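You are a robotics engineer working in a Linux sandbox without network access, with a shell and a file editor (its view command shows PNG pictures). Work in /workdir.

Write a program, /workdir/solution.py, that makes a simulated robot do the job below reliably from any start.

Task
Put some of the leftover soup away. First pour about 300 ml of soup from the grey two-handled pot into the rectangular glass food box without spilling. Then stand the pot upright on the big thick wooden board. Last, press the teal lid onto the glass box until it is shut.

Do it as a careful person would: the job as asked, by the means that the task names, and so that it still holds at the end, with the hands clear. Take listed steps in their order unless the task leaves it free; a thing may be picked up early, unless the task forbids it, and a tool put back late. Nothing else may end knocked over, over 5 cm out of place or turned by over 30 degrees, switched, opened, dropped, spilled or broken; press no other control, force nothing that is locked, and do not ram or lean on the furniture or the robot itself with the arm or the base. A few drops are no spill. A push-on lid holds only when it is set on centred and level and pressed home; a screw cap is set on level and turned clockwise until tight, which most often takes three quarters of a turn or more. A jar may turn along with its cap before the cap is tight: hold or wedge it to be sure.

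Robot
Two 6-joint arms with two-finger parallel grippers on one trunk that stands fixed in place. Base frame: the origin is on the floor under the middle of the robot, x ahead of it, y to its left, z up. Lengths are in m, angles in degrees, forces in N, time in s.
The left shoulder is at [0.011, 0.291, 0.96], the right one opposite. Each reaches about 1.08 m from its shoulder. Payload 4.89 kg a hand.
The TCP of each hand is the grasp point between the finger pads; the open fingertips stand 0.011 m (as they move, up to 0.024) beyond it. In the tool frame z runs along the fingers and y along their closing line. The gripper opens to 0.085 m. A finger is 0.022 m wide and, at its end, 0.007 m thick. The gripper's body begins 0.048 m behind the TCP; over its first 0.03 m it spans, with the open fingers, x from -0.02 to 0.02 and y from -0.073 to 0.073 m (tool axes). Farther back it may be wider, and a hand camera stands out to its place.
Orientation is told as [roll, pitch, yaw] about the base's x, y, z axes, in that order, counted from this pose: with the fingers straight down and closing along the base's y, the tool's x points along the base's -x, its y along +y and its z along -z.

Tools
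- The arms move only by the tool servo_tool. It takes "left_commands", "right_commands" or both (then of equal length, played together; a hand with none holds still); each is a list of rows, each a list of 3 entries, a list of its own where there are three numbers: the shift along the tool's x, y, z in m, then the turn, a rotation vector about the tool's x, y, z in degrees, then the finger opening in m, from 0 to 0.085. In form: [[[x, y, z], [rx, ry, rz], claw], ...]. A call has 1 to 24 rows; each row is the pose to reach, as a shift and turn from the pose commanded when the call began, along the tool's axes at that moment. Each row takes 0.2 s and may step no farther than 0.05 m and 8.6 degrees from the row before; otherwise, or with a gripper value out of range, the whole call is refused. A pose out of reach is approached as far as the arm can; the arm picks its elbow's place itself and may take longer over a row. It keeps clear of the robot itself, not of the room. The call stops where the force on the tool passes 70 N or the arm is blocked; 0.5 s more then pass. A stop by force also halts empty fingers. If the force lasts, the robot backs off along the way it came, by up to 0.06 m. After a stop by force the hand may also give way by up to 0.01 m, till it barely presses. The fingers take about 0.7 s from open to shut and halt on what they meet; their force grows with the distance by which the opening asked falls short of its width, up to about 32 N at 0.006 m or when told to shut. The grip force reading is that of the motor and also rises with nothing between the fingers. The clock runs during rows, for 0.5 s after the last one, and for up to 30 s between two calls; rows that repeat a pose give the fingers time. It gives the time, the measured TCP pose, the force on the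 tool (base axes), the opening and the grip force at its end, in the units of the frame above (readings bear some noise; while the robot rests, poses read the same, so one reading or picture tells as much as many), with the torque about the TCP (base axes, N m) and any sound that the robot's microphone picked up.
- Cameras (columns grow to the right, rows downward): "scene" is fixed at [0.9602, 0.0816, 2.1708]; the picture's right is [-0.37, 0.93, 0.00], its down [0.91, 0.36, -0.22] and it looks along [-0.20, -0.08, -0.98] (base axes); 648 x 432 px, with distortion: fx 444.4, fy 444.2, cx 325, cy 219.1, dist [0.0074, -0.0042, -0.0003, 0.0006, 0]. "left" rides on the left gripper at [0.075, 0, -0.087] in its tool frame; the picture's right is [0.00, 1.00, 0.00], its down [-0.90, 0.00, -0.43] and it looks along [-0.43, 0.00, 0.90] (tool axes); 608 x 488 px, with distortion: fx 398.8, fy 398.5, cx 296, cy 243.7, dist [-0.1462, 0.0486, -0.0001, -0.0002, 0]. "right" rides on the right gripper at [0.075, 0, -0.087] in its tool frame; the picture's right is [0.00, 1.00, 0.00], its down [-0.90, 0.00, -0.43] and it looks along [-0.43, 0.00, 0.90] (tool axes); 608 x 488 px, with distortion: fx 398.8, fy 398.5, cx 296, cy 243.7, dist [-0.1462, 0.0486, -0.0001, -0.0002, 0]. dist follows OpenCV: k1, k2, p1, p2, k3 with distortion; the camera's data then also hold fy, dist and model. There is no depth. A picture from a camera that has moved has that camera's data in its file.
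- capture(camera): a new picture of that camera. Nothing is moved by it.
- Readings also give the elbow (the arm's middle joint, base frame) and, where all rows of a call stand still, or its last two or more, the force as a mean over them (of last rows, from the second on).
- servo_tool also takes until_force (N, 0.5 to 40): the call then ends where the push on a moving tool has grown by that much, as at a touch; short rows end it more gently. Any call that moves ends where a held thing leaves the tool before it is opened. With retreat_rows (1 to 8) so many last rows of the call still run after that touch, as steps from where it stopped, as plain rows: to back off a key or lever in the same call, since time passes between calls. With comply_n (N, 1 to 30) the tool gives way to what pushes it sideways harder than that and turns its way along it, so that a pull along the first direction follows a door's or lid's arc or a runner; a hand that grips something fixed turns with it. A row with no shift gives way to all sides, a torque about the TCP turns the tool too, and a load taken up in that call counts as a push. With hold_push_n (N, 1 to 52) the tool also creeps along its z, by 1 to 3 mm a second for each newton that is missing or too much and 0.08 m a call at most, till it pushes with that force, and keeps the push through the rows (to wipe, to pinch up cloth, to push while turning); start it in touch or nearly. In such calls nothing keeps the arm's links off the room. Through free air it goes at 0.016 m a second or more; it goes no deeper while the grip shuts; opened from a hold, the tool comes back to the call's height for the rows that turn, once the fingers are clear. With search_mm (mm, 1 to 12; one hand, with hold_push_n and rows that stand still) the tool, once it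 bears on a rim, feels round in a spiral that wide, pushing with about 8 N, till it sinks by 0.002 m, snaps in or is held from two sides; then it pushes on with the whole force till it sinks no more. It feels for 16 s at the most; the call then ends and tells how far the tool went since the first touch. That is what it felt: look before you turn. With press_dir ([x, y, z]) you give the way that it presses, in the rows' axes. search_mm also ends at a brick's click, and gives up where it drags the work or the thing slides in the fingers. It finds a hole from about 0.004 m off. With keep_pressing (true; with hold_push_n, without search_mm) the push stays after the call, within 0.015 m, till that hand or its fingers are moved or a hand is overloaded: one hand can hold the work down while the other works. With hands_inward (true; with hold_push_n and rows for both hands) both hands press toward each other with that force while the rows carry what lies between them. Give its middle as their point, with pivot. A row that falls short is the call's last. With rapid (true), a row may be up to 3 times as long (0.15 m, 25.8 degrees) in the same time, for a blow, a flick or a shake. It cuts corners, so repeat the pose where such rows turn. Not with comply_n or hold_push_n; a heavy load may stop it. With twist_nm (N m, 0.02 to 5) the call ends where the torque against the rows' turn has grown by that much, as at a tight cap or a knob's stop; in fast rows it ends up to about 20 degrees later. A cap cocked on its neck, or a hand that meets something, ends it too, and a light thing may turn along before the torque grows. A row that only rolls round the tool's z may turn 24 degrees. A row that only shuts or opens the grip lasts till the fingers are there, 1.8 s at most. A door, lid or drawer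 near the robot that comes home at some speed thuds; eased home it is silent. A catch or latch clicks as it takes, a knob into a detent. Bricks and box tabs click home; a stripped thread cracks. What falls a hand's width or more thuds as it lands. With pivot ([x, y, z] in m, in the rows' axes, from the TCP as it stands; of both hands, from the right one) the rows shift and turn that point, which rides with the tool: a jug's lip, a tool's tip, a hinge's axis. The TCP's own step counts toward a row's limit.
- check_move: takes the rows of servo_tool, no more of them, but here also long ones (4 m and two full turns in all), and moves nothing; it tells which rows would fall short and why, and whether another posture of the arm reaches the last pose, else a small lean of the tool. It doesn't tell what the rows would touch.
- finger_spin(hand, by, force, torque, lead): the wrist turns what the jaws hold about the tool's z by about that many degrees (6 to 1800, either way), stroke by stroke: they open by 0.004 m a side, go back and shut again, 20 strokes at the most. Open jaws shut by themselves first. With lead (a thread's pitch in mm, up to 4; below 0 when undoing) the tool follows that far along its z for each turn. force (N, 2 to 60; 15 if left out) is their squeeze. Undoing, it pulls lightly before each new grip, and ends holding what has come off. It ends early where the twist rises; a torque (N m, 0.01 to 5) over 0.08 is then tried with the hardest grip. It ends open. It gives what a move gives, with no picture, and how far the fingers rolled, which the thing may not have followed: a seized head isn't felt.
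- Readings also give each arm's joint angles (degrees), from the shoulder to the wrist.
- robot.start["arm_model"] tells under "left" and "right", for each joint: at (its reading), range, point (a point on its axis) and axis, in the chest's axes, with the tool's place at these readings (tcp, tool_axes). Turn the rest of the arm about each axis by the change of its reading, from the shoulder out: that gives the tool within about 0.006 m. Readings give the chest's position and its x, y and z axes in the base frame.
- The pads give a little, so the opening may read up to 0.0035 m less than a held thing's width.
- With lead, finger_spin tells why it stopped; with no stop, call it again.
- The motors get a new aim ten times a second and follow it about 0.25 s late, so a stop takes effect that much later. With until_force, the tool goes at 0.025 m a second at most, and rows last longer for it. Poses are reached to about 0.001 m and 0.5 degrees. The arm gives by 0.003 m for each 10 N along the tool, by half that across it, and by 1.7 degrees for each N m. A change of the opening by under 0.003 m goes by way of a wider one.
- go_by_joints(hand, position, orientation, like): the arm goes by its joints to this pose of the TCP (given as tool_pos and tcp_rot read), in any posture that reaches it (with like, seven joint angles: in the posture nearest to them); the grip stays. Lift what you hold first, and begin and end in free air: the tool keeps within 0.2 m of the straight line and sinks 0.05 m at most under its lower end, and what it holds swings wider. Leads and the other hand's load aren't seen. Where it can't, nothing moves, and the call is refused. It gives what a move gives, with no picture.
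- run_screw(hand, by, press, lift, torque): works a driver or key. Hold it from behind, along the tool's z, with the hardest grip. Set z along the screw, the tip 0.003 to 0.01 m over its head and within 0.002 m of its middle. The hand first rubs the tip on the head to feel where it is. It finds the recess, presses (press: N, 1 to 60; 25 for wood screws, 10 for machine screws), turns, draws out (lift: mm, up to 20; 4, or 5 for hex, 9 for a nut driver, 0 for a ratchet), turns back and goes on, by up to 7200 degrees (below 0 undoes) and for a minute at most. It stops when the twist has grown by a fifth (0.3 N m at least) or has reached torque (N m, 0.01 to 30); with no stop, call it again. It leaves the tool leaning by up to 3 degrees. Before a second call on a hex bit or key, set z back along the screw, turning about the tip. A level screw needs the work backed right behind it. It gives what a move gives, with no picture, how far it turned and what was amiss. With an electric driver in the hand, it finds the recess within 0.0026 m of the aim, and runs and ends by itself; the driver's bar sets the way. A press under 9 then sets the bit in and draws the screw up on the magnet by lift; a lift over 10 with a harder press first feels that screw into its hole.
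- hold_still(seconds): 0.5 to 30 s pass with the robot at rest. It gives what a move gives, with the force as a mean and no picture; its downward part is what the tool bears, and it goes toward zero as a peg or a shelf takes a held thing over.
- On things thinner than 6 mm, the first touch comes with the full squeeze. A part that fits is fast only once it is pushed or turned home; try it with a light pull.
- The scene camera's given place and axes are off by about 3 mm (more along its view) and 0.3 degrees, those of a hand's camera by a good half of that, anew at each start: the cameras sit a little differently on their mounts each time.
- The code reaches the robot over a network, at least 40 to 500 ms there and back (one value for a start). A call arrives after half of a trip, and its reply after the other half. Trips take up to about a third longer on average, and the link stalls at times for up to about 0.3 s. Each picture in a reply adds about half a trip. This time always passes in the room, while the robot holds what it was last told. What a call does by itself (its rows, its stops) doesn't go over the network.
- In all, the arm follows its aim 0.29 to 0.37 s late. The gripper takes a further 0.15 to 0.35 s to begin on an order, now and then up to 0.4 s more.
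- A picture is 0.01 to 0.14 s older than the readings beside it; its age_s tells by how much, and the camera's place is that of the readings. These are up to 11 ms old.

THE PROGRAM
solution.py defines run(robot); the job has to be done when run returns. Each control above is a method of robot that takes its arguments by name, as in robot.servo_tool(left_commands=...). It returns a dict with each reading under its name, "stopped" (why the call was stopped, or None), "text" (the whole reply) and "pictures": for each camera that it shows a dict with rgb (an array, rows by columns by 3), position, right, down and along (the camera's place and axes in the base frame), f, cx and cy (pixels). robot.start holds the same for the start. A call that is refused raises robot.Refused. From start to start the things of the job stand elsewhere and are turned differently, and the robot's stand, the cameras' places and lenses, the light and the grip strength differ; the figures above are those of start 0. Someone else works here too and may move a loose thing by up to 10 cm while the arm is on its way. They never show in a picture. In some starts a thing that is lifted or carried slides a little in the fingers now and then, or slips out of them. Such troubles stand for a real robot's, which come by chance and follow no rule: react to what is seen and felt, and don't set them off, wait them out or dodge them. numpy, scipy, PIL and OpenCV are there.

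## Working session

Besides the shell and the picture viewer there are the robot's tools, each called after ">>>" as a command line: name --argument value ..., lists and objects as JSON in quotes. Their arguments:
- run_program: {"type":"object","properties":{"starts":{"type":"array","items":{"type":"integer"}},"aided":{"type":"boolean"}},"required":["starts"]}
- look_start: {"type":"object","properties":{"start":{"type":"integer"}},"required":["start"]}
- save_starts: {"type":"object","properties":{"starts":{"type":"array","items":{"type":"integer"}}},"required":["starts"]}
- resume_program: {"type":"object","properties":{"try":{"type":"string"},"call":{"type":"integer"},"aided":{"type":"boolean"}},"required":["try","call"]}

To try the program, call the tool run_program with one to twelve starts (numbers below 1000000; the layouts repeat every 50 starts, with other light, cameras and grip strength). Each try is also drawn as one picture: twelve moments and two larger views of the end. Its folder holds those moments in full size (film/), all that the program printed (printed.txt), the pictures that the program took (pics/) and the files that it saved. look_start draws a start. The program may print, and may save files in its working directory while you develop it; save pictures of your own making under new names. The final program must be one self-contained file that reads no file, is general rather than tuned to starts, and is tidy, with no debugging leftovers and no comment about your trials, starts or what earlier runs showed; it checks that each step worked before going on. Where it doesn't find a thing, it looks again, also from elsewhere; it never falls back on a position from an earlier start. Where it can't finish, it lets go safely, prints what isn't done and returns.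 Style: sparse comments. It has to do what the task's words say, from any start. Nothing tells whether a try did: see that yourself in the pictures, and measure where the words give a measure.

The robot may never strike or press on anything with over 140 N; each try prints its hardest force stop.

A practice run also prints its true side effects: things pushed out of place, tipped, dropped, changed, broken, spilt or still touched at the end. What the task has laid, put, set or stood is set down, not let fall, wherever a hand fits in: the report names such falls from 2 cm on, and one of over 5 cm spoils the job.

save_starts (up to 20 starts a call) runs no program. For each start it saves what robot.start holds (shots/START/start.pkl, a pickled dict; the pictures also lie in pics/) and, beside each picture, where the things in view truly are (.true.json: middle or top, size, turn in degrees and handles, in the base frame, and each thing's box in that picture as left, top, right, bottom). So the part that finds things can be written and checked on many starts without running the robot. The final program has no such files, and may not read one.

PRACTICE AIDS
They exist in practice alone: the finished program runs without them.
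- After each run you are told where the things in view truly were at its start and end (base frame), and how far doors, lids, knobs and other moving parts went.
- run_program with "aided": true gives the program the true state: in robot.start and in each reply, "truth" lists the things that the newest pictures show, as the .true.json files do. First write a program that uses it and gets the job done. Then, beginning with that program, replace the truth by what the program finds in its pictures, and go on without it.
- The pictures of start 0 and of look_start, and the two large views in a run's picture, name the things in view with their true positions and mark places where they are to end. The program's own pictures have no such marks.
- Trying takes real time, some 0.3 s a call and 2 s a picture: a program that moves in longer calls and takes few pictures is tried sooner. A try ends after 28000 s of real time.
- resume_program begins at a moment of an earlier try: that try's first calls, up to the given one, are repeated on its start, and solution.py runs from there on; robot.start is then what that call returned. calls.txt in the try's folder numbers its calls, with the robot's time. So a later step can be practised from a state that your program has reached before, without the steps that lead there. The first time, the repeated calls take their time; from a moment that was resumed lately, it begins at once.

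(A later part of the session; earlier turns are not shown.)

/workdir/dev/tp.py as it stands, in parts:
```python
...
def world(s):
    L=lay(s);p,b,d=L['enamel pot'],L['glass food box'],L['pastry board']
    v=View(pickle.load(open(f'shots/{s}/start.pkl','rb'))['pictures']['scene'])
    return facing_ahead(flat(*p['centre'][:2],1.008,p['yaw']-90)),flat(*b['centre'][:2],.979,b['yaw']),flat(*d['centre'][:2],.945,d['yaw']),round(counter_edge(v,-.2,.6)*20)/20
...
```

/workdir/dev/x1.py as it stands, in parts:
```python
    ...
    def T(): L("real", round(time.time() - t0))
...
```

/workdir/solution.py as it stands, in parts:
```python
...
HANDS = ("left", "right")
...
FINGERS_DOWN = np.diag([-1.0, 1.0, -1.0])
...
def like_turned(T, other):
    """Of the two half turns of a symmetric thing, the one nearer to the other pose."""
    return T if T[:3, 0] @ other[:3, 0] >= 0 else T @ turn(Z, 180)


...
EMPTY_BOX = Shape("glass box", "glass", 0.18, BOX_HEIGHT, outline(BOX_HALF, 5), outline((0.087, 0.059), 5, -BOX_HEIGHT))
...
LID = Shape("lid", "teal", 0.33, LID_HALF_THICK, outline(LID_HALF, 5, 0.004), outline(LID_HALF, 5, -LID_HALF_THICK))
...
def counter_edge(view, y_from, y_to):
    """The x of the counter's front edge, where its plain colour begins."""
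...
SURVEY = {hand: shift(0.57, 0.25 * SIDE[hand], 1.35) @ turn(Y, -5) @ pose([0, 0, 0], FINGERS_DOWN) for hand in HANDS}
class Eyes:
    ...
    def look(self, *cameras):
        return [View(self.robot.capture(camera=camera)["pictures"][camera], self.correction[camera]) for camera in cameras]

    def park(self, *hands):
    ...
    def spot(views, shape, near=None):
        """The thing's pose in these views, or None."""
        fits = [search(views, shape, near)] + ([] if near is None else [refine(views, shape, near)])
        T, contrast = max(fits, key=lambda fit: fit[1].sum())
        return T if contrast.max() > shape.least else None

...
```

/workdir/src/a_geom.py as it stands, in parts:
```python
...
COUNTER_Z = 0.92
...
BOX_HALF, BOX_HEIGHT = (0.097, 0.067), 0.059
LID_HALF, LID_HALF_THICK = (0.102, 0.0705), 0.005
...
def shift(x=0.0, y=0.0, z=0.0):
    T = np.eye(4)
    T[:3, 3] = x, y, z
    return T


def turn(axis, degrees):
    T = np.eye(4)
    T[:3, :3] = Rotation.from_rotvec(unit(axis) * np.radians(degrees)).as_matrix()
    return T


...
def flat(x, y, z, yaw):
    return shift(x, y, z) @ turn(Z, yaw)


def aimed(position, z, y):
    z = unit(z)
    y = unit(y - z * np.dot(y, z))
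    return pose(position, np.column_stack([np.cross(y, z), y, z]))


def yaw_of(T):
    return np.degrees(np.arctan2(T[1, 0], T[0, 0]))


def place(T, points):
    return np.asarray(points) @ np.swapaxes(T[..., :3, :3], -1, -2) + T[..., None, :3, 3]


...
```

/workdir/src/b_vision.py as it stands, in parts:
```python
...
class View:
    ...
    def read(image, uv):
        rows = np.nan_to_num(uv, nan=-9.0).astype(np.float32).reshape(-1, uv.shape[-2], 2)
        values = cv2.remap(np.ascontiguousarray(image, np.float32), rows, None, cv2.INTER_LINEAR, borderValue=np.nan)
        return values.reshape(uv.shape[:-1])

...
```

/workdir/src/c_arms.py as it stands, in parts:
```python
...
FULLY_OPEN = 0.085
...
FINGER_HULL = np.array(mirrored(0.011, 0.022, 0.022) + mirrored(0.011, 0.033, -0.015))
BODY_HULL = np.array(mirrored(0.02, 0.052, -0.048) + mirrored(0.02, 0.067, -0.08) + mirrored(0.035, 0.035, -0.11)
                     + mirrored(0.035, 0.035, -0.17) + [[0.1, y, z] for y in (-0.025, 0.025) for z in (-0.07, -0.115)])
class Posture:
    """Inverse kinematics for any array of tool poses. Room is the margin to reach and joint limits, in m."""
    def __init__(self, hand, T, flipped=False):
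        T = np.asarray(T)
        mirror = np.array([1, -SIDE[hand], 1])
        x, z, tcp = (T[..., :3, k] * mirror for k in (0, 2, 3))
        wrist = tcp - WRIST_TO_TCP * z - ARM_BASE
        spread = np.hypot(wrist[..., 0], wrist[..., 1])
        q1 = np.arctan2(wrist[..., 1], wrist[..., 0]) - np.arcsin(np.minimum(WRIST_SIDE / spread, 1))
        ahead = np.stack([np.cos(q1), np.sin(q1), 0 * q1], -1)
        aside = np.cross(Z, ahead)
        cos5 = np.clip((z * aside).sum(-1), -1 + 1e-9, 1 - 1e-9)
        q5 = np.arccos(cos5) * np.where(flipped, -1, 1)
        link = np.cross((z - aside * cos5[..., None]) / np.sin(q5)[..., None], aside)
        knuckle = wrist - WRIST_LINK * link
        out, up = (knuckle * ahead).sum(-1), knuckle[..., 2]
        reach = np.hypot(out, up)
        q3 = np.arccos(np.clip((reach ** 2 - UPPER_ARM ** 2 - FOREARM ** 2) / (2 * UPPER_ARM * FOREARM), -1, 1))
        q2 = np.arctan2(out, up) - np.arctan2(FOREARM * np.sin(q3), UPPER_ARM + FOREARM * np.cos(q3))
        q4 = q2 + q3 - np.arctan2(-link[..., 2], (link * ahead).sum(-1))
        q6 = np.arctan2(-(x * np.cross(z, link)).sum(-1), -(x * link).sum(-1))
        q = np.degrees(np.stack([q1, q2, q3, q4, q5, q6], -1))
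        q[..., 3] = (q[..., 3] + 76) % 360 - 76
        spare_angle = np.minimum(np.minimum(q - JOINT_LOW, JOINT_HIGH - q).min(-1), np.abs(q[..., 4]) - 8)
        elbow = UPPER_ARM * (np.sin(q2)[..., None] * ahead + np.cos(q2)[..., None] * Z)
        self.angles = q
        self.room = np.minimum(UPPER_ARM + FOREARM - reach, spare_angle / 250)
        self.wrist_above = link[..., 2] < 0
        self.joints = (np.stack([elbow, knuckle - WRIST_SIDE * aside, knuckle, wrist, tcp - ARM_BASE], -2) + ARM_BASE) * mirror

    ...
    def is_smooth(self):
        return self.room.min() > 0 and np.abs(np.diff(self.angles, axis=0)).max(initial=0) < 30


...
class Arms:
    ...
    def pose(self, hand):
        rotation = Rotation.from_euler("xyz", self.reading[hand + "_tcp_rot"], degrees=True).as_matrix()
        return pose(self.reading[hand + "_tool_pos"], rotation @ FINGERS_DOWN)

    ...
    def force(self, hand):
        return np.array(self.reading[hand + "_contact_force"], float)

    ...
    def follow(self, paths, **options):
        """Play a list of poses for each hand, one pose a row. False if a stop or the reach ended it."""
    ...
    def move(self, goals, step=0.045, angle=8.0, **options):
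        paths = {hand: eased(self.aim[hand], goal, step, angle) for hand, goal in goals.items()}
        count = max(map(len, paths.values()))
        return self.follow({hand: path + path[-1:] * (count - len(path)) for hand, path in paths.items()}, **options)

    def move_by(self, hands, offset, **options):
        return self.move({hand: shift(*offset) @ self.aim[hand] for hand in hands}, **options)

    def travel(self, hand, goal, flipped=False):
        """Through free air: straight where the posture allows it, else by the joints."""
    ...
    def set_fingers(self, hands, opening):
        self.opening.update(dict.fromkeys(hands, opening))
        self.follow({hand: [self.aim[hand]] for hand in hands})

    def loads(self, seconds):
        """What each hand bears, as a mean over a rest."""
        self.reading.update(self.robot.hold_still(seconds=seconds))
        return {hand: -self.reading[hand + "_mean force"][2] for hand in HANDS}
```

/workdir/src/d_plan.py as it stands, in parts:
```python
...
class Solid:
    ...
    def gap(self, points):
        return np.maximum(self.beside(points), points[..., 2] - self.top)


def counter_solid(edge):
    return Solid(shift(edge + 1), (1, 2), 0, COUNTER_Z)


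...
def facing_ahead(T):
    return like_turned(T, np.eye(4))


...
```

```bash
cd /workdir && cat >> src/d_plan.py <<'E'


LID_TILT = 6.3
LID_CARRY_Z = COUNTER_Z + BOX_HEIGHT + 0.045


def lid_grip(heading, upper, depth):
    """The tool in the lid's frame: level at its near end, one finger under the lid and one over it."""
    c, s = np.cos(np.radians(heading)), np.sin(np.radians(heading))
    return aimed([depth - LID_HALF[0] - 0.022 * c - 0.011 * abs(s), -0.05 * s, 0], [c, s, 0], upper * Z)


def lid_over(box, beyond, lift, tilt=LID_TILT):
    """The lid tipped about the far rim of the box."""
    return box @ shift(BOX_HALF[0] + beyond, 0, lift) @ turn(Y, tilt) @ shift(-BOX_HALF[0])


def raised(T, z):
    return shift(z=z - T[2, 3]) @ T


def lid_route(lid, box):
    """The lid's poses from over its place to over the box."""
    start, goal = raised(lid, LID_CARRY_Z), raised(lid_over(box, 0, 0), LID_CARRY_Z)
    swing = (yaw_of(box) - yaw_of(lid) + 180) % 360 - 180
    return [shift(*(1 - s) * start[:3, 3] + s * goal[:3, 3]) @ turn(Z, yaw_of(lid) + s * swing) @ turn(Y, s * LID_TILT)
            for s in (1 - np.cos(np.linspace(0, np.pi, 25))) / 2]


def plan_lid(lid, box, edge):
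    """The best way for the left hand to take the overhanging lid and lay it on the box, or None."""
    lid, counter = facing_ahead(lid), counter_solid(edge)
    depth = min(0.023, edge - place(lid, [[-LID_HALF[0], 0, 0]])[0, 0] - 0.008)
    options = []
    for end in (box, box @ turn(Z, 180)):
        route = np.array(lid_route(lid, end) + [lid_over(end, 0.006, 0), lid_over(end, -0.04, 0), lid_over(end, -0.04, 0.1)])
        for heading, upper, flipped in itertools.product(range(-75, 76, 5), (1, -1), (False, True)):
            grip = lid_grip(heading, upper, depth)
            before = shift(-0.035) @ lid @ grip
            tools = np.array([shift(z=0.2) @ before, shift(z=0.1) @ before, before, lid @ grip, *(route @ grip)])
            posture = Posture("left", tools, flipped)
            clear = counter.gap(place(tools, np.vstack([FINGER_HULL, BODY_HULL]))).min()
            if depth > 0.014 and clear > 0.005 and posture.wrist_above.all() and posture.is_smooth():
                options.append((min(posture.room.min(), 0.04) - 2e-4 * abs(heading), grip, flipped, end, heading, upper))
    return max(options, key=lambda option: option[0], default=None)
E
cat > dev/tl.py <<'E'
exec(open('dev/tp.py').read().split("if __name__")[0])
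for s in range(40):
    pot,box,board,edge=world(s);o='%2d box %.2f %.2f %4.0f edge %.2f'%(s,*box[:2,3],(yaw_of(box)+90)%180-90,edge)
    t0=time.time()
    for y in (.35,.4,.45):
        r=plan_lid(flat(edge+.07,y,.925,0),box,edge)
        o+=' | '+('None' if r is None else '%3.0f h%3d u%2d f%d e%4.0f'%(1000*(r[0]+2e-4*abs(r[4])),r[4],r[5],r[2],yaw_of(r[3])))
    print(o,'%.1f'%(time.time()-t0))
E
python3 dev/tl.py
```

```text
 0 box 0.85 0.27  -81 edge 0.55 |  15 h 30 u 1 f1 e -81 |  34 h 35 u 1 f1 e -81 |  40 h 40 u 1 f1 e -81 0.2
 1 box 0.84 0.29   -1 edge 0.55 |  40 h 20 u 1 f1 e  -1 |  40 h 30 u 1 f1 e  -1 |  30 h 30 u 1 f1 e  -1 0.2
 2 box 0.70 0.18   11 edge 0.55 |  16 h 10 u 1 f1 e  11 | None | None 0.2
 3 box 0.92 0.20   67 edge 0.55 | None | None | None 0.2
 4 box 0.87 0.29   56 edge 0.55 | None | None | None 0.2
 5 box 0.67 0.15  -86 edge 0.55 |  10 h 35 u 1 f1 e -86 |  23 h 35 u 1 f1 e -86 |  40 h 40 u 1 f1 e -86 0.2
 6 box 0.86 0.17   10 edge 0.60 |  40 h 10 u 1 f1 e  10 |  40 h-20 u 1 f1 e  10 |  40 h-15 u 1 f1 e  10 0.2
 7 box 0.72 0.17  -87 edge 0.55 |  10 h 35 u 1 f1 e -87 |  23 h 35 u 1 f1 e -87 |  40 h 40 u 1 f1 e -87 0.2
 8 box 0.75 0.23  -11 edge 0.55 |  40 h 20 u 1 f1 e -11 |  40 h 30 u 1 f1 e -11 |  40 h 35 u 1 f1 e -11 0.2
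 9 box 0.82 0.20   72 edge 0.55 | None | None | None 0.2
10 box 0.80 0.21  -13 edge 0.55 |  40 h 20 u 1 f1 e -13 |  40 h 30 u 1 f1 e -13 |  40 h 35 u 1 f1 e -13 0.2
11 box 0.88 0.21   69 edge 0.55 | None | None | None 0.2
12 box 0.77 0.19   43 edge 0.55 | None | None | None 0.2
13 box 0.88 0.22   26 edge 0.55 | None | None | None 0.2
14 box 0.76 0.16   13 edge 0.55 |  13 h 10 u 1 f1 e  13 | None | None 0.2
15 box 0.66 0.17   29 edge 0.55 | None | None | None 0.2
16 box 0.94 0.23   83 edge 0.55 | None |   1 h 40 u 1 f1 e -97 |  23 h 45 u 1 f1 e -97 0.2
17 box 0.93 0.26  -26 edge 0.60 |  40 h 10 u 1 f1 e -26 |  40 h 15 u 1 f1 e -26 |  40 h-15 u 1 f1 e -26 0.2
18 box 0.73 0.25  -12 edge 0.60 |  40 h 10 u 1 f1 e -12 |  40 h 15 u 1 f1 e -12 |  40 h-15 u 1 f1 e -12 0.2
19 box 0.85 0.20  -21 edge 0.60 |  40 h 10 u 1 f1 e -21 |  40 h 15 u 1 f1 e -21 |  40 h-15 u 1 f1 e -21 0.2
20 box 0.81 0.17   74 edge 0.55 | None | None |   4 h 45 u 1 f1 e-106 0.2
21 box 0.80 0.15   -8 edge 0.55 |  40 h 20 u 1 f1 e  -8 |  36 h 30 u 1 f1 e  -8 |  30 h 30 u 1 f1 e  -8 0.2
22 box 0.87 0.24  -38 edge 0.60 |  40 h 10 u 1 f1 e -38 |  40 h 15 u 1 f1 e -38 |  40 h 25 u 1 f1 e -38 0.2
23 box 0.84 0.21   -6 edge 0.55 |  40 h 20 u 1 f1 e  -6 |  40 h 30 u 1 f1 e  -6 |  30 h 30 u 1 f1 e  -6 0.2
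24 box 0.85 0.15  -29 edge 0.60 |  40 h 10 u 1 f1 e -29 |  40 h 15 u 1 f1 e -29 |  40 h-15 u 1 f1 e -29 0.2
25 box 0.87 0.25  -64 edge 0.55 |  40 h 20 u 1 f1 e -64 |  40 h 30 u 1 f1 e -64 |  40 h 35 u 1 f1 e -64 0.2
26 box 0.80 0.14   37 edge 0.55 | None | None | None 0.2
27 box 0.76 0.10  -14 edge 0.55 |  40 h 20 u 1 f1 e -14 |  40 h 30 u 1 f1 e -14 |  30 h 30 u 1 f1 e -14 0.2
28 box 0.86 0.27  -10 edge 0.55 |  40 h 20 u 1 f1 e -10 |  40 h 30 u 1 f1 e -10 |  40 h 35 u 1 f1 e -10 0.2
29 box 0.73 0.17    5 edge 0.55 |  26 h 15 u 1 f1 e   5 | None | None 0.2
30 box 0.67 0.18  -18 edge 0.55 |  40 h 20 u 1 f1 e -18 |  40 h 30 u 1 f1 e -18 |  40 h 35 u 1 f1 e -18 0.2
31 box 0.71 0.22  -74 edge 0.55 |  29 h 30 u 1 f1 e -74 |  40 h 35 u 1 f1 e -74 |  40 h 35 u 1 f1 e -74 0.2
32 box 0.66 0.15    0 edge 0.55 |  28 h 15 u 1 f1 e  -0 |   0 h 20 u 1 f1 e  -0 | None 0.2
33 box 0.86 0.28  -67 edge 0.55 |  40 h 25 u 1 f1 e -67 |  40 h 30 u 1 f1 e -67 |  40 h 35 u 1 f1 e -67 0.2
34 box 0.83 0.12    3 edge 0.55 |  28 h 15 u 1 f1 e   3 |  18 h 20 u 1 f1 e   3 | None 0.2
35 box 0.66 0.18  -10 edge 0.55 |  40 h 20 u 1 f1 e -10 |  35 h 25 u 1 f1 e -10 |  38 h-75 u-1 f0 e -10 0.2
36 box 0.69 0.15  -74 edge 0.55 |  40 h 30 u 1 f1 e -74 |  40 h 30 u 1 f1 e -74 |  40 h 35 u 1 f1 e -74 0.2
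37 box 0.76 0.27  -19 edge 0.55 |  40 h 20 u 1 f1 e -19 |  40 h 30 u 1 f1 e -19 |  40 h 35 u 1 f1 e -19 0.2
38 box 0.86 0.15  -16 edge 0.55 |  40 h 20 u 1 f1 e -16 |  40 h 30 u 1 f1 e -16 |  40 h 35 u 1 f1 e -16 0.2
39 box 0.80 0.19   66 edge 0.55 | None | None | None 0.2
```

```bash
cd /workdir && python3 -c "
import pickle,numpy as np
d=pickle.load(open('shots/1/start.pkl','rb'))['arm_model']['left']
for j in (d['joints'] if 'joints' in d else d): print(j)
" | cut -c1-250; cat > /tmp/b.py <<'E'
exec(open('dev/tp.py').read().split("if __name__")[0])
H=range(-110,91,10)
print(' '*22,*['%4d'%h for h in H])
def best(T):
    o=[]
    for f in (0,1):
        p=Posture('left',T,f)
        if p.wrist_above.all() and p.room.min()>-.02: o.append('%3.0f%s'%(min(99,1000*p.room.min()),'pf'[f]))
    return o[0] if o else '   .'
def below(T):
    o=[]
    for f in (0,1):
        p=Posture('left',T,f)
        if (~p.wrist_above).all() and p.room.min()>-.02: o.append('%3.0f%s'%(min(99,1000*p.room.min()),'pf'[f]))
    return o[0] if o else '   .'
for edge in (.55,.6):
  for y in (.25,.35,.45,.55):
    lid=flat(edge+.07,y,.925,0)
    for fn in (best,below):
        print('pick %.2f %.2f %-7s'%(edge,y,fn.__name__),*[fn(np.array([shift(-.035)@lid@lid_grip(h,1,.023),lid@lid_grip(h,1,.023),shift(z=.1)@lid@lid_grip(h,1,.023)])) for h in H])
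for x,y in ((.66,.15),(.7,.25),(.8,.1),(.8,.2),(.87,.29),(.94,.22)):
  for g in (-45,0,45):
    print('place %.2f %.2f g%4d '%(x,y,g),*[best(np.array([lid_over(flat(x,y,.979,h-g),b,l)@lid_grip(g,1,.023) for b,l in ((0,0),(-.04,0),(0,.05))])) for h in H])
E
python3 /tmp/b.py
```

```text
at
range
point
axis
slides
tcp
tool_axes
                       -110 -100  -90  -80  -70  -60  -50  -40  -30  -20  -10    0   10   20   30   40   50   60   70   80   90
pick 0.55 0.25 best     99p  99p  90p  61p  29p  -7p    .  13f  11f   6f  15f  35f  61f  38f    .    .    .    .    .    .  11p
pick 0.55 0.25 below    99f  86f  63f  38f  10f    .    .    .  -6p  -8p  -7p    .    .  -9p    .    .    .    .    .    .  11f
pick 0.55 0.35 best     99p  99p  99p  99p  73p  43p   9p    . -17f  -1f  -9f  -2f  16f  41f  43f -20f    .    .    .    .    .
pick 0.55 0.35 below    99f  99f  82f  60f  34f   6f    .    . -17p -15p    . -18p  -8p    .    . -20p    .    .    .    .    .
pick 0.55 0.45 best     99p  99p  99p  99p  99p  78p  47p  13p    .    .   2f -10f  -9f   6f  30f  58f  -8f    .    .    .    .
pick 0.55 0.45 below    99f  99f  99f  89f  67f  43f  15f -16f    .    . -13p    .    .  -8p    .    . -10p    .    .    .    .
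pick 0.55 0.55 best     99p  99p  99p  99p  99p  99p  73p  41p   6p    . -15f  18f   2f  -1f  11f  32f  58f   8f    .    .    .
pick 0.55 0.55 below    99f  99f  99f  99f  99f  83f  58f  31f   2f    .    . -11p -14p -15p  -5p    .    . -12p    .    .    .
pick 0.60 0.25 best     99p  99p  79p  47p  13p    .  -9f  43f  45f  39f  45f  61f  83f  55f  -5f    .    .    .    .    .   2p
pick 0.60 0.25 below    99f  99f  79f  47f  13f    . -16p    .    .    .    .    . -16p  12p  -5p    .    .    .    .    .   2f
pick 0.60 0.35 best     99p  99p  99p  86p  55p  21p -16p    .  26f  33f  26f  31f  45f  67f  55f  -6f    .    .    .    .    .
pick 0.60 0.35 below    99f  99f  99f  83f  55f  21f -16f    .    .    .    .    .    .    .  -4p  -6p    .    .    .    .    .
pick 0.60 0.45 best     99p  99p  99p  99p  88p  57p  23p -15p    .  20f  35f  25f  26f  39f  60f  61f  -1f    .    .    .    .
pick 0.60 0.45 below    99f  99f  99f  99f  88f  57f  23f -15f    .    .    .    .    .    .    . -12p  -1p    .    .    .    .
pick 0.60 0.55 best     78p  99p  99p  99p  99p  83p  50p  16p    . -19f  30f  47f  34f  33f  44f  64f  67f   7f    .    .    .
pick 0.60 0.55 below    84f  99f  99f  99f  99f  83f  50f  16f    . -19p    .    .    .    .    .    .  -9p   7p    .    .    .
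place 0.66 0.15 g -45   99p  86p  54p  19p -13p  -2f  54f  89f  89f  99f  99f  93f  34f -16f    .    .    .    .    .    .    .
place 0.66 0.15 g   0   93p  80p  50p  19p  -6p  -4f  31f  87f  90f  87f  99f  99f  54f  -6f    .    .    .    .    .  -5p    .
place 0.66 0.15 g  45   30p  70p  41p  11p -14p  -7f  27f  71f  99f  90f  86f  98f  91f  20f    .    .    .    .    .   3p  -9p
place 0.70 0.25 g -45   79p  99p  83p  50p  16p -14p   2f  61f  91f  92f  99f  99f  90f  31f -18f    .    .    .    .    .    .
place 0.70 0.25 g   0   34p  93p  77p  47p  16p  -7p  -2f  36f  93f  92f  90f  99f  99f  51f  -9f    .    .    .    .    . -12p
place 0.70 0.25 g  45     .  30p  68p  38p   8p -14p  -4f  31f  76f  99f  92f  89f  99f  87f  16f    .    .    .    .    .   4p
place 0.80 0.10 g -45    3p  58p  22p -11p  -3f  45f  99f  99f  99f  99f  99f  99f  56f   6f    .    .    .    .    .    .    .
place 0.80 0.10 g   0     .  30p  22p  -5p  -3f  33f  81f  99f  99f  99f  99f  99f  73f  16f    .    .    .    .    .    .    .
place 0.80 0.10 g  45     .    .  15p -12p  -6f  29f  72f  99f  99f  99f  99f  99f  99f  37f    .    .    .    .    .    .    .
place 0.80 0.20 g -45   -7p  52p  53p  17p -13p   2f  53f  99f  99f  99f  99f  99f  91f  36f -13f    .    .    .    .    .    .
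place 0.80 0.20 g   0     .  12p  50p  18p  -6p  -0f  38f  89f  99f  99f  99f  99f  99f  52f  -4f    .    .    .    .    .    .
place 0.80 0.20 g  45     .    .   8p  11p -14p  -3f  33f  77f  99f  99f  99f  99f  99f  79f  16f    .    .    .    .    .    .
place 0.87 0.29 g -45     .    .  27p  35p  -1p -13f  26f  81f  99f  99f  99f  99f  99f  80f  27f -19f    .    .    .    .    .
place 0.87 0.29 g   0     .    . -12p  34p   3p  -7f  18f  63f  99f  99f  99f  99f  99f  99f  41f -12f    .    .    .    .    .
place 0.87 0.29 g  45     .    .    . -14p  -4p    .  16f  56f  99f  99f  99f  99f  99f  99f  65f   4f    .    .    .    .    .
place 0.94 0.22 g -45     .    .    .   9p    .  14f  63f  99f  99f  99f  99f  99f  99f  66f  16f    .    .    .    .    .    .
place 0.94 0.22 g   0     .    .    .  11p    .  10f  51f  99f  99f  99f  99f  99f  99f  82f  26f    .    .    .    .    .    .
place 0.94 0.22 g  45     .    .    .    .    .  -7f  46f  90f  99f  99f  99f  99f  99f  99f  46f -11f    .    .    .    .    .
```

```bash
cd /workdir && python3 - <<'E'
s=open('src/d_plan.py').read()
s=s[:s.index('LID_TILT = 6.3')]+'''LID_TILT = 6.3
LID_LIFT = 0.14
LID_SHORT = 0.09


def lid_grip(heading, upper, depth):
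    """The tool in the lid's frame: level at its near end, one finger under the lid and one over it."""
    c, s = np.cos(np.radians(heading)), np.sin(np.radians(heading))
    return aimed([depth - LID_HALF[0] - 0.022 * c - 0.011 * abs(s), -0.05 * s, 0], [c, s, 0], upper * Z)


def lid_over(box, beyond, lift, tilt=LID_TILT):
    """The lid tipped about the far rim of the box."""
    return box @ shift(BOX_HALF[0] + beyond, 0, lift) @ turn(Y, tilt) @ shift(-BOX_HALF[0])


def level_room(tools):
    """For a level tool: the room along these poses with the wrist above it, and whether that posture is the flipped one."""
    postures = [Posture("left", tools, flipped) for flipped in (False, True)]
    rooms = [posture.room.min() if posture.wrist_above.all() else -1 for posture in postures]
    return max(rooms), bool(np.argmax(rooms))


def plan_lay(grip, box):
    """The end of the box from which the lid is laid on: the room, the box's pose and the posture."""
    options = []
    for end in (box, box @ turn(Z, 180)):
        room, flipped = level_room(np.array([lid_over(end, *at) for at in ((0, 0.08), (0.006, 0), (-0.04, 0), (-0.04, 0.08))]) @ grip)
        options.append((room, end, flipped))
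    return max(options, key=lambda option: option[0])


def plan_pick(lid, box, edge):
    """The grip on the overhanging lid that suits both picking and laying: the room, the grip and the posture."""
    depth = min(0.023, edge - place(lid, [[-LID_HALF[0], 0, 0]])[0, 0] - 0.008)
    options = [(-1, None, False)]
    for heading in range(-90, 61, 5) if depth > 0.013 else ():
        grip = lid_grip(heading, 1 if heading > -20 else -1, depth)
        tools = np.array([shift(back, 0, lift) @ lid @ grip for back in (-0.035, 0) for lift in (0, LID_LIFT)])
        room, flipped = level_room(tools)
        if counter_solid(edge).gap(place(tools, np.vstack([FINGER_HULL, BODY_HULL]))).min() > 0.005:
            options.append((min(room, plan_lay(grip, box)[0], 0.03) - 5e-5 * abs(heading), grip, flipped))
    return max(options, key=lambda option: option[0])
'''
open('src/d_plan.py','w').write(s)
E
cat > dev/tl.py <<'E'
exec(open('dev/tp.py').read().split("if __name__")[0])
def hd(g): return np.degrees(np.arctan2(g[1,2],g[0,2]))
print(' '*24,*['%7d'%a for a in range(-90,90,10)])
for edge,y in ((.55,.35),(.55,.45),(.6,.35),(.6,.45)):
  for bx,by in ((.66,.15),(.7,.25),(.8,.1),(.8,.2),(.87,.29),(.94,.22)):
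    o='e%.2f y%.2f b %.2f %.2f  '%(edge,y,bx,by)
    for a in range(-90,90,10):
        r=plan_pick(flat(edge+.07,y,.925,0),flat(bx,by,.979,a),edge)
        o+=' %3.0f/%3.0f'%(1000*r[0],hd(r[1]))
    print(o)
E
python3 dev/tl.py
```

```text
                             -90     -80     -70     -60     -50     -40     -30     -20     -10       0      10      20      30      40      50      60      70      80
e0.55 y0.35 b 0.66 0.15    26/-80  24/ 30  29/ 25  29/ 20  29/ 20  29/ 20  29/ 20  29/ 20  29/ 20  27/ 15  27/-60  27/-60  27/-60  28/ 30  29/ 20  29/ 20  29/ 20  27/ 15
e0.55 y0.35 b 0.70 0.25    27/ 15  26/-80  28/ 30  29/ 20  29/ 20  29/ 20  29/ 20  29/ 20  29/ 20  29/ 20  25/ 15  27/-60  27/-60  27/-60  28/ 30  29/ 20  29/ 20  29/ 20
e0.55 y0.35 b 0.80 0.10    27/ 30  29/ 25  29/ 20  29/ 20  29/ 20  29/ 20  29/ 20  29/ 20  29/ 20  27/ 15  27/-60  27/-60  27/-60  27/-60  27/-60  27/-60  27/-60  26/-70
e0.55 y0.35 b 0.80 0.20    26/-70  28/ 30  29/ 20  29/ 20  29/ 20  29/ 20  29/ 20  29/ 20  29/ 20  29/ 20  27/ 15  27/-60  27/-60  27/-60  27/-60  27/-60  29/ 25  27/ 15
e0.55 y0.35 b 0.87 0.29    27/-65  26/-75  29/ 25  29/ 20  29/ 20  29/ 20  29/ 20  29/ 20  29/ 20  29/ 20  29/ 20  27/-60  27/-60  27/-60  27/-60  27/-60  27/-60  27/-60
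e0.55 y0.35 b 0.94 0.22    27/-65  28/ 30  29/ 20  29/ 20  29/ 20  29/ 20  29/ 20  29/ 20  29/ 20  29/ 20  29/ 20  27/-60  27/-60  27/-60  27/-60  27/-60  27/-60  27/-60
e0.55 y0.45 b 0.66 0.15    26/-80  28/ 35  28/ 30  28/ 30  28/ 30  28/ 30  28/ 30  28/ 30  26/-80  28/-45  28/-45  28/-45  28/-45  28/ 35  28/ 30  28/ 30  27/-60  26/-70
e0.55 y0.45 b 0.70 0.25    26/-70  28/ 40  28/ 30  28/ 30  28/ 30  28/ 30  28/ 30  28/ 30  28/ 30  27/-45  28/-45  28/-45  28/-45  28/-45  28/ 35  28/ 30  28/ 30  27/-60
e0.55 y0.45 b 0.80 0.10    28/ 35  28/ 30  28/ 30  28/ 30  28/ 30  28/ 30  28/ 30  28/ 30  28/-45  28/-45  28/-45  28/-45  28/-45  28/-45  28/-45  28/-45  27/-60  27/ 40
e0.55 y0.45 b 0.80 0.20    28/ 40  28/ 30  28/ 30  28/ 30  28/ 30  28/ 30  28/ 30  28/ 30  28/ 30  28/-45  28/-45  28/-45  28/-45  28/-45  28/-45  28/-45  28/-50  27/-60
e0.55 y0.45 b 0.87 0.29    27/-65  28/ 35  28/ 30  28/ 30  28/ 30  28/ 30  28/ 30  28/ 30  28/ 30  28/ 30  28/-45  28/-45  28/-45  28/-45  28/-45  28/-45  28/-45  27/-55
e0.55 y0.45 b 0.94 0.22    28/ 40  28/ 30  28/ 30  28/ 30  28/ 30  28/ 30  28/ 30  28/ 30  28/ 30  28/ 30  28/-45  28/-45  28/-45  28/-45  28/-45  28/-45  28/-45  27/-55
e0.60 y0.35 b 0.66 0.15    30/  0  29/-20  29/-20  29/ 15  30/  0  30/  0  30/  0  30/  0  30/  0  30/  0  30/  0  29/-20  29/-20  28/ 30  29/ 20  30/  5  30/  0  30/  0
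e0.60 y0.35 b 0.70 0.25    30/  0  30/  0  29/-20  29/-20  30/ 10  30/  0  30/  0  30/  0  30/  0  30/  0  30/  0  30/  0  29/-20  29/-20  28/ 30  29/ 20  30/  5  30/  0
e0.60 y0.35 b 0.80 0.10    27/ 30  29/-20  30/ 10  30/  0  30/  0  30/  0  30/  0  30/  0  30/  0  30/  0  30/  0  29/-20  29/-20  29/-25  27/-65  27/-65  27/-65  30/  5
e0.60 y0.35 b 0.80 0.20    30/  0  28/ 30  29/-20  30/ 10  30/  0  30/  0  30/  0  30/  0  30/  0  30/  0  30/  0  30/  0  29/-20  29/-20  27/-65  27/-65  29/ 25  30/ 10
e0.60 y0.35 b 0.87 0.29    27/-65  30/  0  29/ 25  29/ 15  30/  5  30/  0  30/  0  30/  0  30/  0  30/  0  30/  0  30/  0  30/  0  29/-20  29/-20  27/-65  27/-65  27/-65
e0.60 y0.35 b 0.94 0.22    27/-65  28/ 30  29/ 20  30/ 10  30/  0  30/  0  30/  0  30/  0  30/  0  30/  0  30/  0  30/  0  29/-20  29/-20  29/-25  27/-65  27/-65  27/-65
e0.60 y0.45 b 0.66 0.15    30/-10  30/-10  29/-15  29/ 15  29/ 15  30/-10  30/-10  30/-10  30/-10  30/-10  30/-10  30/-10  27/-55  28/ 35  29/ 20  29/ 15  29/ 15  30/-10
e0.60 y0.45 b 0.70 0.25    30/-10  30/-10  30/-10  29/-15  29/ 15  29/ 15  30/-10  30/-10  30/-10  30/-10  30/-10  30/-10  30/-10  27/-55  28/ 35  29/ 20  29/ 15  29/ 15
e0.60 y0.45 b 0.80 0.10    28/ 35  29/-15  29/ 15  29/ 15  30/-10  30/-10  30/-10  30/-10  30/-10  30/-10  30/-10  30/-10  29/-15  27/-55  27/-55  27/-55  27/-60  27/ 40
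e0.60 y0.45 b 0.80 0.20    28/ -5  30/-10  29/-15  29/ 15  29/ 15  30/-10  30/-10  30/-10  30/-10  30/-10  30/-10  30/-10  30/-10  27/-55  27/-55  27/-55  29/ 25  29/ 15
e0.60 y0.45 b 0.87 0.29    27/-65  28/ 35  30/-10  29/ 15  29/ 15  29/ 15  30/-10  30/-10  30/-10  30/-10  30/-10  30/-10  30/-10  30/-10  27/-55  27/-55  27/-55  27/-55
e0.60 y0.45 b 0.94 0.22    28/ 40  28/ 30  29/ 20  29/ 15  29/ 15  30/-10  30/-10  30/-10  30/-10  30/-10  30/-10  30/-10  30/-10  29/-15  27/-55  27/-55  27/-55  27/-55
```

```bash
cd /workdir && sed -i 's/self.wrist_above = link\[..., 2\] < 0/self.wrist_above = link[..., 2] < -0.8/' src/c_arms.py && cat > dev/x2.py <<'E'


def run(robot):
    arms = Arms(robot); eyes = Eyes(robot, arms); h = "left"
    rng = np.random.default_rng(int(robot.start["pictures"]["scene"]["rgb"].sum()))
    def tr(n, z): 
        t = _S["truth"][n]; return flat(*t["centre"][:2], z, t["yaw"])
    def rel(tag):
        eyes.look("scene"); b = tr("glass food box", 0); l = like_turned(tr("box lid", 0), end); b = like_turned(b, end)
        d = np.linalg.inv(b) @ l; t = _S["truth"]["box lid"]
        print(tag, "rel %.1f %.1f %.0f" % (*(1000 * d[:2, 3]), yaw_of(d)), "z", t["centre"][2], "tilt", t["tilt"], "boxmoved", np.round(1000 * (np.linalg.inv(end) @ b)[:2, 3]))
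    arms.opening.update(dict.fromkeys(HANDS, FULLY_OPEN))
    eyes.park("right"); arms.travel(h, SURVEY[h])
    views = eyes.look(h, "scene")
    edge = np.median([counter_edge(v, 0.1, 0.3) for v in views])
    eyes.spot(views[:1], LID); eyes.spot(views[:1], EMPTY_BOX)
    lid = facing_ahead(tr("box lid", 0.925)); box = tr("glass food box", 0.979)
    room, grip, flipped = plan_pick(lid, box, edge)
    _, end, f2 = plan_lay(grip, box)
    dy, dyaw = rng.choice([-1, 1]) * rng.choice([0.002, 0.004, 0.006]), rng.choice([0, 0, 1.5])
    print("g %.0f end %.0f" % (np.degrees(np.arctan2(grip[1, 2], grip[0, 2])), yaw_of(end)), flipped, f2, "dy", dy, dyaw)
    arms.opening[h] = 0.03
    before = shift(-0.035) @ lid @ grip
    arms.travel(h, shift(z=LID_LIFT + .05) @ before, flipped)
    arms.move({h: before}); arms.move({h: lid @ grip}, step=0.01, until_force=6)
    arms.set_fingers([h], 0.0)
    arms.move_by([h], LID_LIFT * Z, step=0.025)
    aim = end @ flat(0, dy, 0, dyaw)
    arms.travel(h, lid_over(aim, -0.04, 0.08) @ grip, f2)
    arms.move({h: lid_over(aim, 0.006, 0.015) @ grip}, step=0.02)
    rel("hover")
    arms.move({h: lid_over(aim, 0.006, -0.001) @ grip}, step=0.004, until_force=4)
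    arms.loads(1)
    arms.move({h: lid_over(aim, 0.0, -0.001) @ grip}, step=0.002, until_force=4)
    arms.loads(1)
    rel("down")
    arms.set_fingers([h], 0.02)
    out = -0.04 * end[:3, 0]
    arms.move_by([h], out, step=0.006)
    rel("out")
    arms.move_by([h], 0.17 * Z)
    down = pose([0, 0, 0], FINGERS_DOWN)
    top = shift(*end[:2, 3], 1.0094) @ turn(Y, -10) @ down
    arms.opening[h] = 0.0
    arms.travel(h, shift(z=0.15) @ top); eyes.look(h)
    arms.move({h: shift(z=0.015) @ top})
    arms.move({h: shift(z=-0.01) @ top}, step=0.002, until_force=4)
    z0 = arms.pose(h)[2, 3]
    for f in (10, 20, 30, 40):
        arms.follow({h: [arms.aim[h]] * 6}, hold_push_n=f)
        print(f, "%.4f %.0f" % (arms.pose(h)[2, 3], arms.force(h)[2]), [v for k, v in arms.reading.items() if "sound" in k or "hear" in k], end=" | ")
        arms.aim[h] = arms.aim[h].copy(); arms.aim[h][2, 3] = arms.pose(h)[2, 3] - 0.0003 * f
    print("z0", z0)
    arms.move_by([h], 0.06 * Z)
    eyes.park(h)
    rel("end")
E
cat src/[a-f]_*.py dev/x2.py dev/dbg.py > solution.py
```

```text
(no output)
```

>>> run_program --starts '[1,2,3,4,5,13,16,17]' --aided true

```text
start 1: the program ran to its end; ended at 75 s after 33 calls; force stops 0; side effects: none; picture: runs/014_start1/film.png
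truly, at the start (base frame, m): enamel pot middle [0.738, -0.008, 0.969], turned 91.0 degrees; glass food box middle [0.844, 0.289, 0.95], turned 179.0 degrees; pastry board middle [0.957, -0.446, 0.92], turned 180.0 degrees; box lid middle [0.62, 0.4, 0.925], turned 180.0 degrees
truly, at the end (base frame, m): enamel pot middle [0.738, -0.008, 0.969], turned 91.0 degrees; glass food box middle [0.846, 0.289, 0.95], turned 179.0 degrees; pastry board middle [0.957, -0.446, 0.92], turned 180.0 degrees
g 25 end -1 True True dy -0.002 1.5
hover rel 8.1 -3.9 2 z 1.002 tilt 8 boxmoved [0. 0.]
down rel 1.1 -3.0 2 z 0.989 tilt 7 boxmoved [0. 0.]
out rel 0.0 0.0 0 z 0.979 tilt 0 boxmoved [0. 0.]
10 1.0090 11 [] | 20 1.0088 19 [] | 30 1.0076 28 ['snap'] | 40 1.0075 37 ['snap'] | z0 1.0095
end rel -2.0 -0.0 0 z 0.979 tilt 0 boxmoved [2. 0.]

start 2: the program ran to its end; ended at 66 s after 33 calls; force stops 0; side effects: none; picture: runs/014_start2/film.png
truly, at the start (base frame, m): enamel pot middle [0.689, -0.08, 0.969], turned -180.0 degrees; glass food box middle [0.699, 0.185, 0.95], turned 11.0 degrees; pastry board middle [0.851, -0.414, 0.93], turned 179.0 degrees; box lid middle [0.62, 0.4, 0.925], turned -180.0 degrees
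truly, at the end (base frame, m): enamel pot middle [0.689, -0.08, 0.969], turned -180.0 degrees; pastry board middle [0.851, -0.414, 0.93], turned 179.0 degrees; box lid middle [0.699, 0.185, 0.978], turned -169.0 degrees
g -50 end 11 False True dy -0.004 1.5
hover rel 9.6 -2.9 1 z 1.002 tilt 7 boxmoved [ 0. -0.]
down rel 2.6 -2.5 2 z 0.988 tilt 6 boxmoved [ 0. -0.]
out rel 0.0 -0.0 0 z 0.979 tilt 0 boxmoved [ 0. -0.]
10 1.0089 10 [] | 20 1.0089 19 [] | 30 1.0076 29 ['snap'] | 40 1.0075 40 ['snap'] | z0 1.0094
end rel 0.0 -0.0 0 z 0.978 tilt 0 boxmoved [ 0. -0.]

start 3: the program crashed; ended at 7 s after 4 calls; force stops 0; side effects: none; picture: runs/014_start3/film.png
truly, at the start (base frame, m): enamel pot middle [0.758, -0.08, 0.969], turned 180.0 degrees; glass food box middle [0.921, 0.199, 0.95], turned 67.0 degrees; pastry board middle [0.958, -0.446, 0.92], turned 180.0 degrees
truly, at the end (base frame, m): enamel pot middle [0.758, -0.08, 0.969], turned 180.0 degrees; glass food box middle [0.921, 0.199, 0.95], turned 67.0 degrees; pastry board middle [0.958, -0.446, 0.92], turned 180.0 degrees
Traceback (most recent call last):
  File "solution.py", line 950, in run
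    try: _run(_Proxy(robot))
         ~~~~^^^^^^^^^^^^^^^
  File "solution.py", line 851, in run
    lid = facing_ahead(tr("box lid", 0.925)); box = tr("glass food box", 0.979)
                       ~~^^^^^^^^^^^^^^^^^^
  File "solution.py", line 841, in tr
    t = _S["truth"][n]; return flat(*t["centre"][:2], z, t["yaw"])
        ~~~~~~~~~~~^^^
KeyError: 'box lid'

start 4: the program ran to its end; ended at 67 s after 33 calls; force stops 0; side effects: none; picture: runs/014_start4/film.png
truly, at the start (base frame, m): enamel pot middle [0.799, -0.064, 0.969], turned -26.0 degrees; glass food box middle [0.866, 0.288, 0.95], turned 56.0 degrees; pastry board middle [0.95, -0.446, 0.92], turned 180.0 degrees; box lid middle [0.62, 0.4, 0.925], turned 180.0 degrees
truly, at the end (base frame, m): enamel pot middle [0.799, -0.064, 0.969], turned -26.0 degrees; glass food box middle [0.866, 0.288, 0.95], turned 56.0 degrees; pastry board middle [0.95, -0.446, 0.92], turned 180.0 degrees
g -50 end 56 False True dy -0.006 0.0
hover rel 6.2 -9.1 0 z 1.001 tilt 8 boxmoved [-0.  0.]
down rel 1.4 -7.5 0 z 0.991 tilt 6 boxmoved [-0.  0.]
out rel 0.6 -8.0 0 z 0.981 tilt 3 boxmoved [-0.  0.]
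10 1.0117 10 [] | 20 1.0114 20 [] | 30 1.0112 32 [] | 40 1.0109 39 [] | z0 1.0123
end rel 0.6 -8.0 0 z 0.981 tilt 3 boxmoved [-0.  0.]

start 5: the program ran to its end; ended at 63 s after 33 calls; force stops 0; side effects: none; picture: runs/014_start5/film.png
truly, at the start (base frame, m): enamel pot middle [0.797, -0.119, 0.969], turned -180.0 degrees; glass food box middle [0.67, 0.152, 0.95], turned -86.0 degrees; pastry board middle [0.92, -0.527, 0.92], turned -180.0 degrees; box lid middle [0.62, 0.35, 0.925], turned -180.0 degrees
truly, at the end (base frame, m): enamel pot middle [0.797, -0.119, 0.969], turned -180.0 degrees; glass food box middle [0.67, 0.151, 0.95], turned -85.0 degrees; pastry board middle [0.92, -0.527, 0.92], turned -180.0 degrees; box lid middle [0.674, 0.163, 0.983], turned -82.0 degrees
g -80 end 94 False True dy -0.006 1.5
hover rel 19.7 -5.4 1 z 1.003 tilt 7 boxmoved [0. 0.]
down rel 13.7 -5.0 2 z 0.988 tilt 6 boxmoved [0. 0.]
out rel 12.6 -5.1 2 z 0.983 tilt 3 boxmoved [-1.  1.]
10 1.0127 10 [] | 20 1.0124 18 [] | 30 1.0122 28 [] | 40 1.0121 38 [] | z0 1.0135
end rel 11.6 -5.0 3 z 0.983 tilt 3 boxmoved [-1.  0.]

start 13: the program ran to its end; ended at 72 s after 33 calls; force stops 0; side effects: none; picture: runs/014_start13/film.png
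truly, at the start (base frame, m): enamel pot middle [0.874, -0.067, 0.969], turned -87.0 degrees; glass food box middle [0.879, 0.224, 0.95], turned -154.0 degrees; pastry board middle [0.957, -0.446, 0.92], turned 180.0 degrees; box lid middle [0.62, 0.4, 0.925], turned 180.0 degrees
truly, at the end (base frame, m): enamel pot middle [0.874, -0.067, 0.969], turned -87.0 degrees; glass food box middle [0.879, 0.224, 0.95], turned -154.0 degrees; pastry board middle [0.957, -0.446, 0.92], turned 180.0 degrees
g -50 end 26 False True dy -0.002 0.0
hover rel 5.0 -3.5 0 z 1.001 tilt 8 boxmoved [0. 0.]
down rel 1.4 -4.0 0 z 0.991 tilt 5 boxmoved [0. 0.]
out rel -0.9 -4.0 0 z 0.981 tilt 3 boxmoved [0. 0.]
10 1.0110 9 [] | 20 1.0107 20 [] | 30 1.0105 29 [] | 40 1.0104 39 [] | z0 1.0114
end rel -0.9 -4.0 0 z 0.981 tilt 3 boxmoved [0. 0.]

start 16: the program crashed; ended at 5 s after 4 calls; force stops 0; side effects: none; picture: runs/014_start16/film.png
truly, at the start (base frame, m): enamel pot middle [0.719, -0.068, 0.969], turned 160.0 degrees; glass food box middle [0.939, 0.226, 0.95], turned -97.0 degrees; pastry board middle [0.918, -0.461, 0.93], turned 177.0 degrees
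truly, at the end (base frame, m): enamel pot middle [0.719, -0.068, 0.969], turned 160.0 degrees; glass food box middle [0.939, 0.226, 0.95], turned -97.0 degrees; pastry board middle [0.918, -0.461, 0.93], turned 177.0 degrees
Traceback (most recent call last):
  File "solution.py", line 950, in run
    try: _run(_Proxy(robot))
         ~~~~^^^^^^^^^^^^^^^
  File "solution.py", line 851, in run
    lid = facing_ahead(tr("box lid", 0.925)); box = tr("glass food box", 0.979)
                       ~~^^^^^^^^^^^^^^^^^^
  File "solution.py", line 841, in tr
    t = _S["truth"][n]; return flat(*t["centre"][:2], z, t["yaw"])
        ~~~~~~~~~~~^^^
KeyError: 'box lid'

start 17: the program ran to its end; ended at 55 s after 33 calls; force stops 0; side effects: none; picture: runs/014_start17/film.png
truly, at the start (base frame, m): enamel pot middle [0.848, -0.042, 0.969], turned 162.0 degrees; glass food box middle [0.933, 0.255, 0.95], turned 154.0 degrees; pastry board middle [0.808, -0.427, 0.93], turned -175.0 degrees; box lid middle [0.67, 0.4, 0.925], turned 180.0 degrees
truly, at the end (base frame, m): enamel pot middle [0.848, -0.042, 0.969], turned 162.0 degrees; glass food box middle [0.933, 0.255, 0.95], turned 154.0 degrees; pastry board middle [0.808, -0.427, 0.93], turned -175.0 degrees
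g 10 end -26 True True dy -0.004 1.5
hover rel 6.7 -4.5 1 z 1.001 tilt 8 boxmoved [-0. -0.]
down rel 2.7 -3.2 2 z 0.988 tilt 7 boxmoved [-0. -0.]
out rel -0.0 -0.0 -1 z 0.979 tilt 0 boxmoved [-0. -0.]
10 1.0695 -1 [] | 20 1.0655 0 [] | 30 1.0615 -0 [] | 40 1.0586 1 [] | z0 1.0822
end rel -0.0 -0.0 -1 z 0.979 tilt 0 boxmoved [-0. -0.]
```

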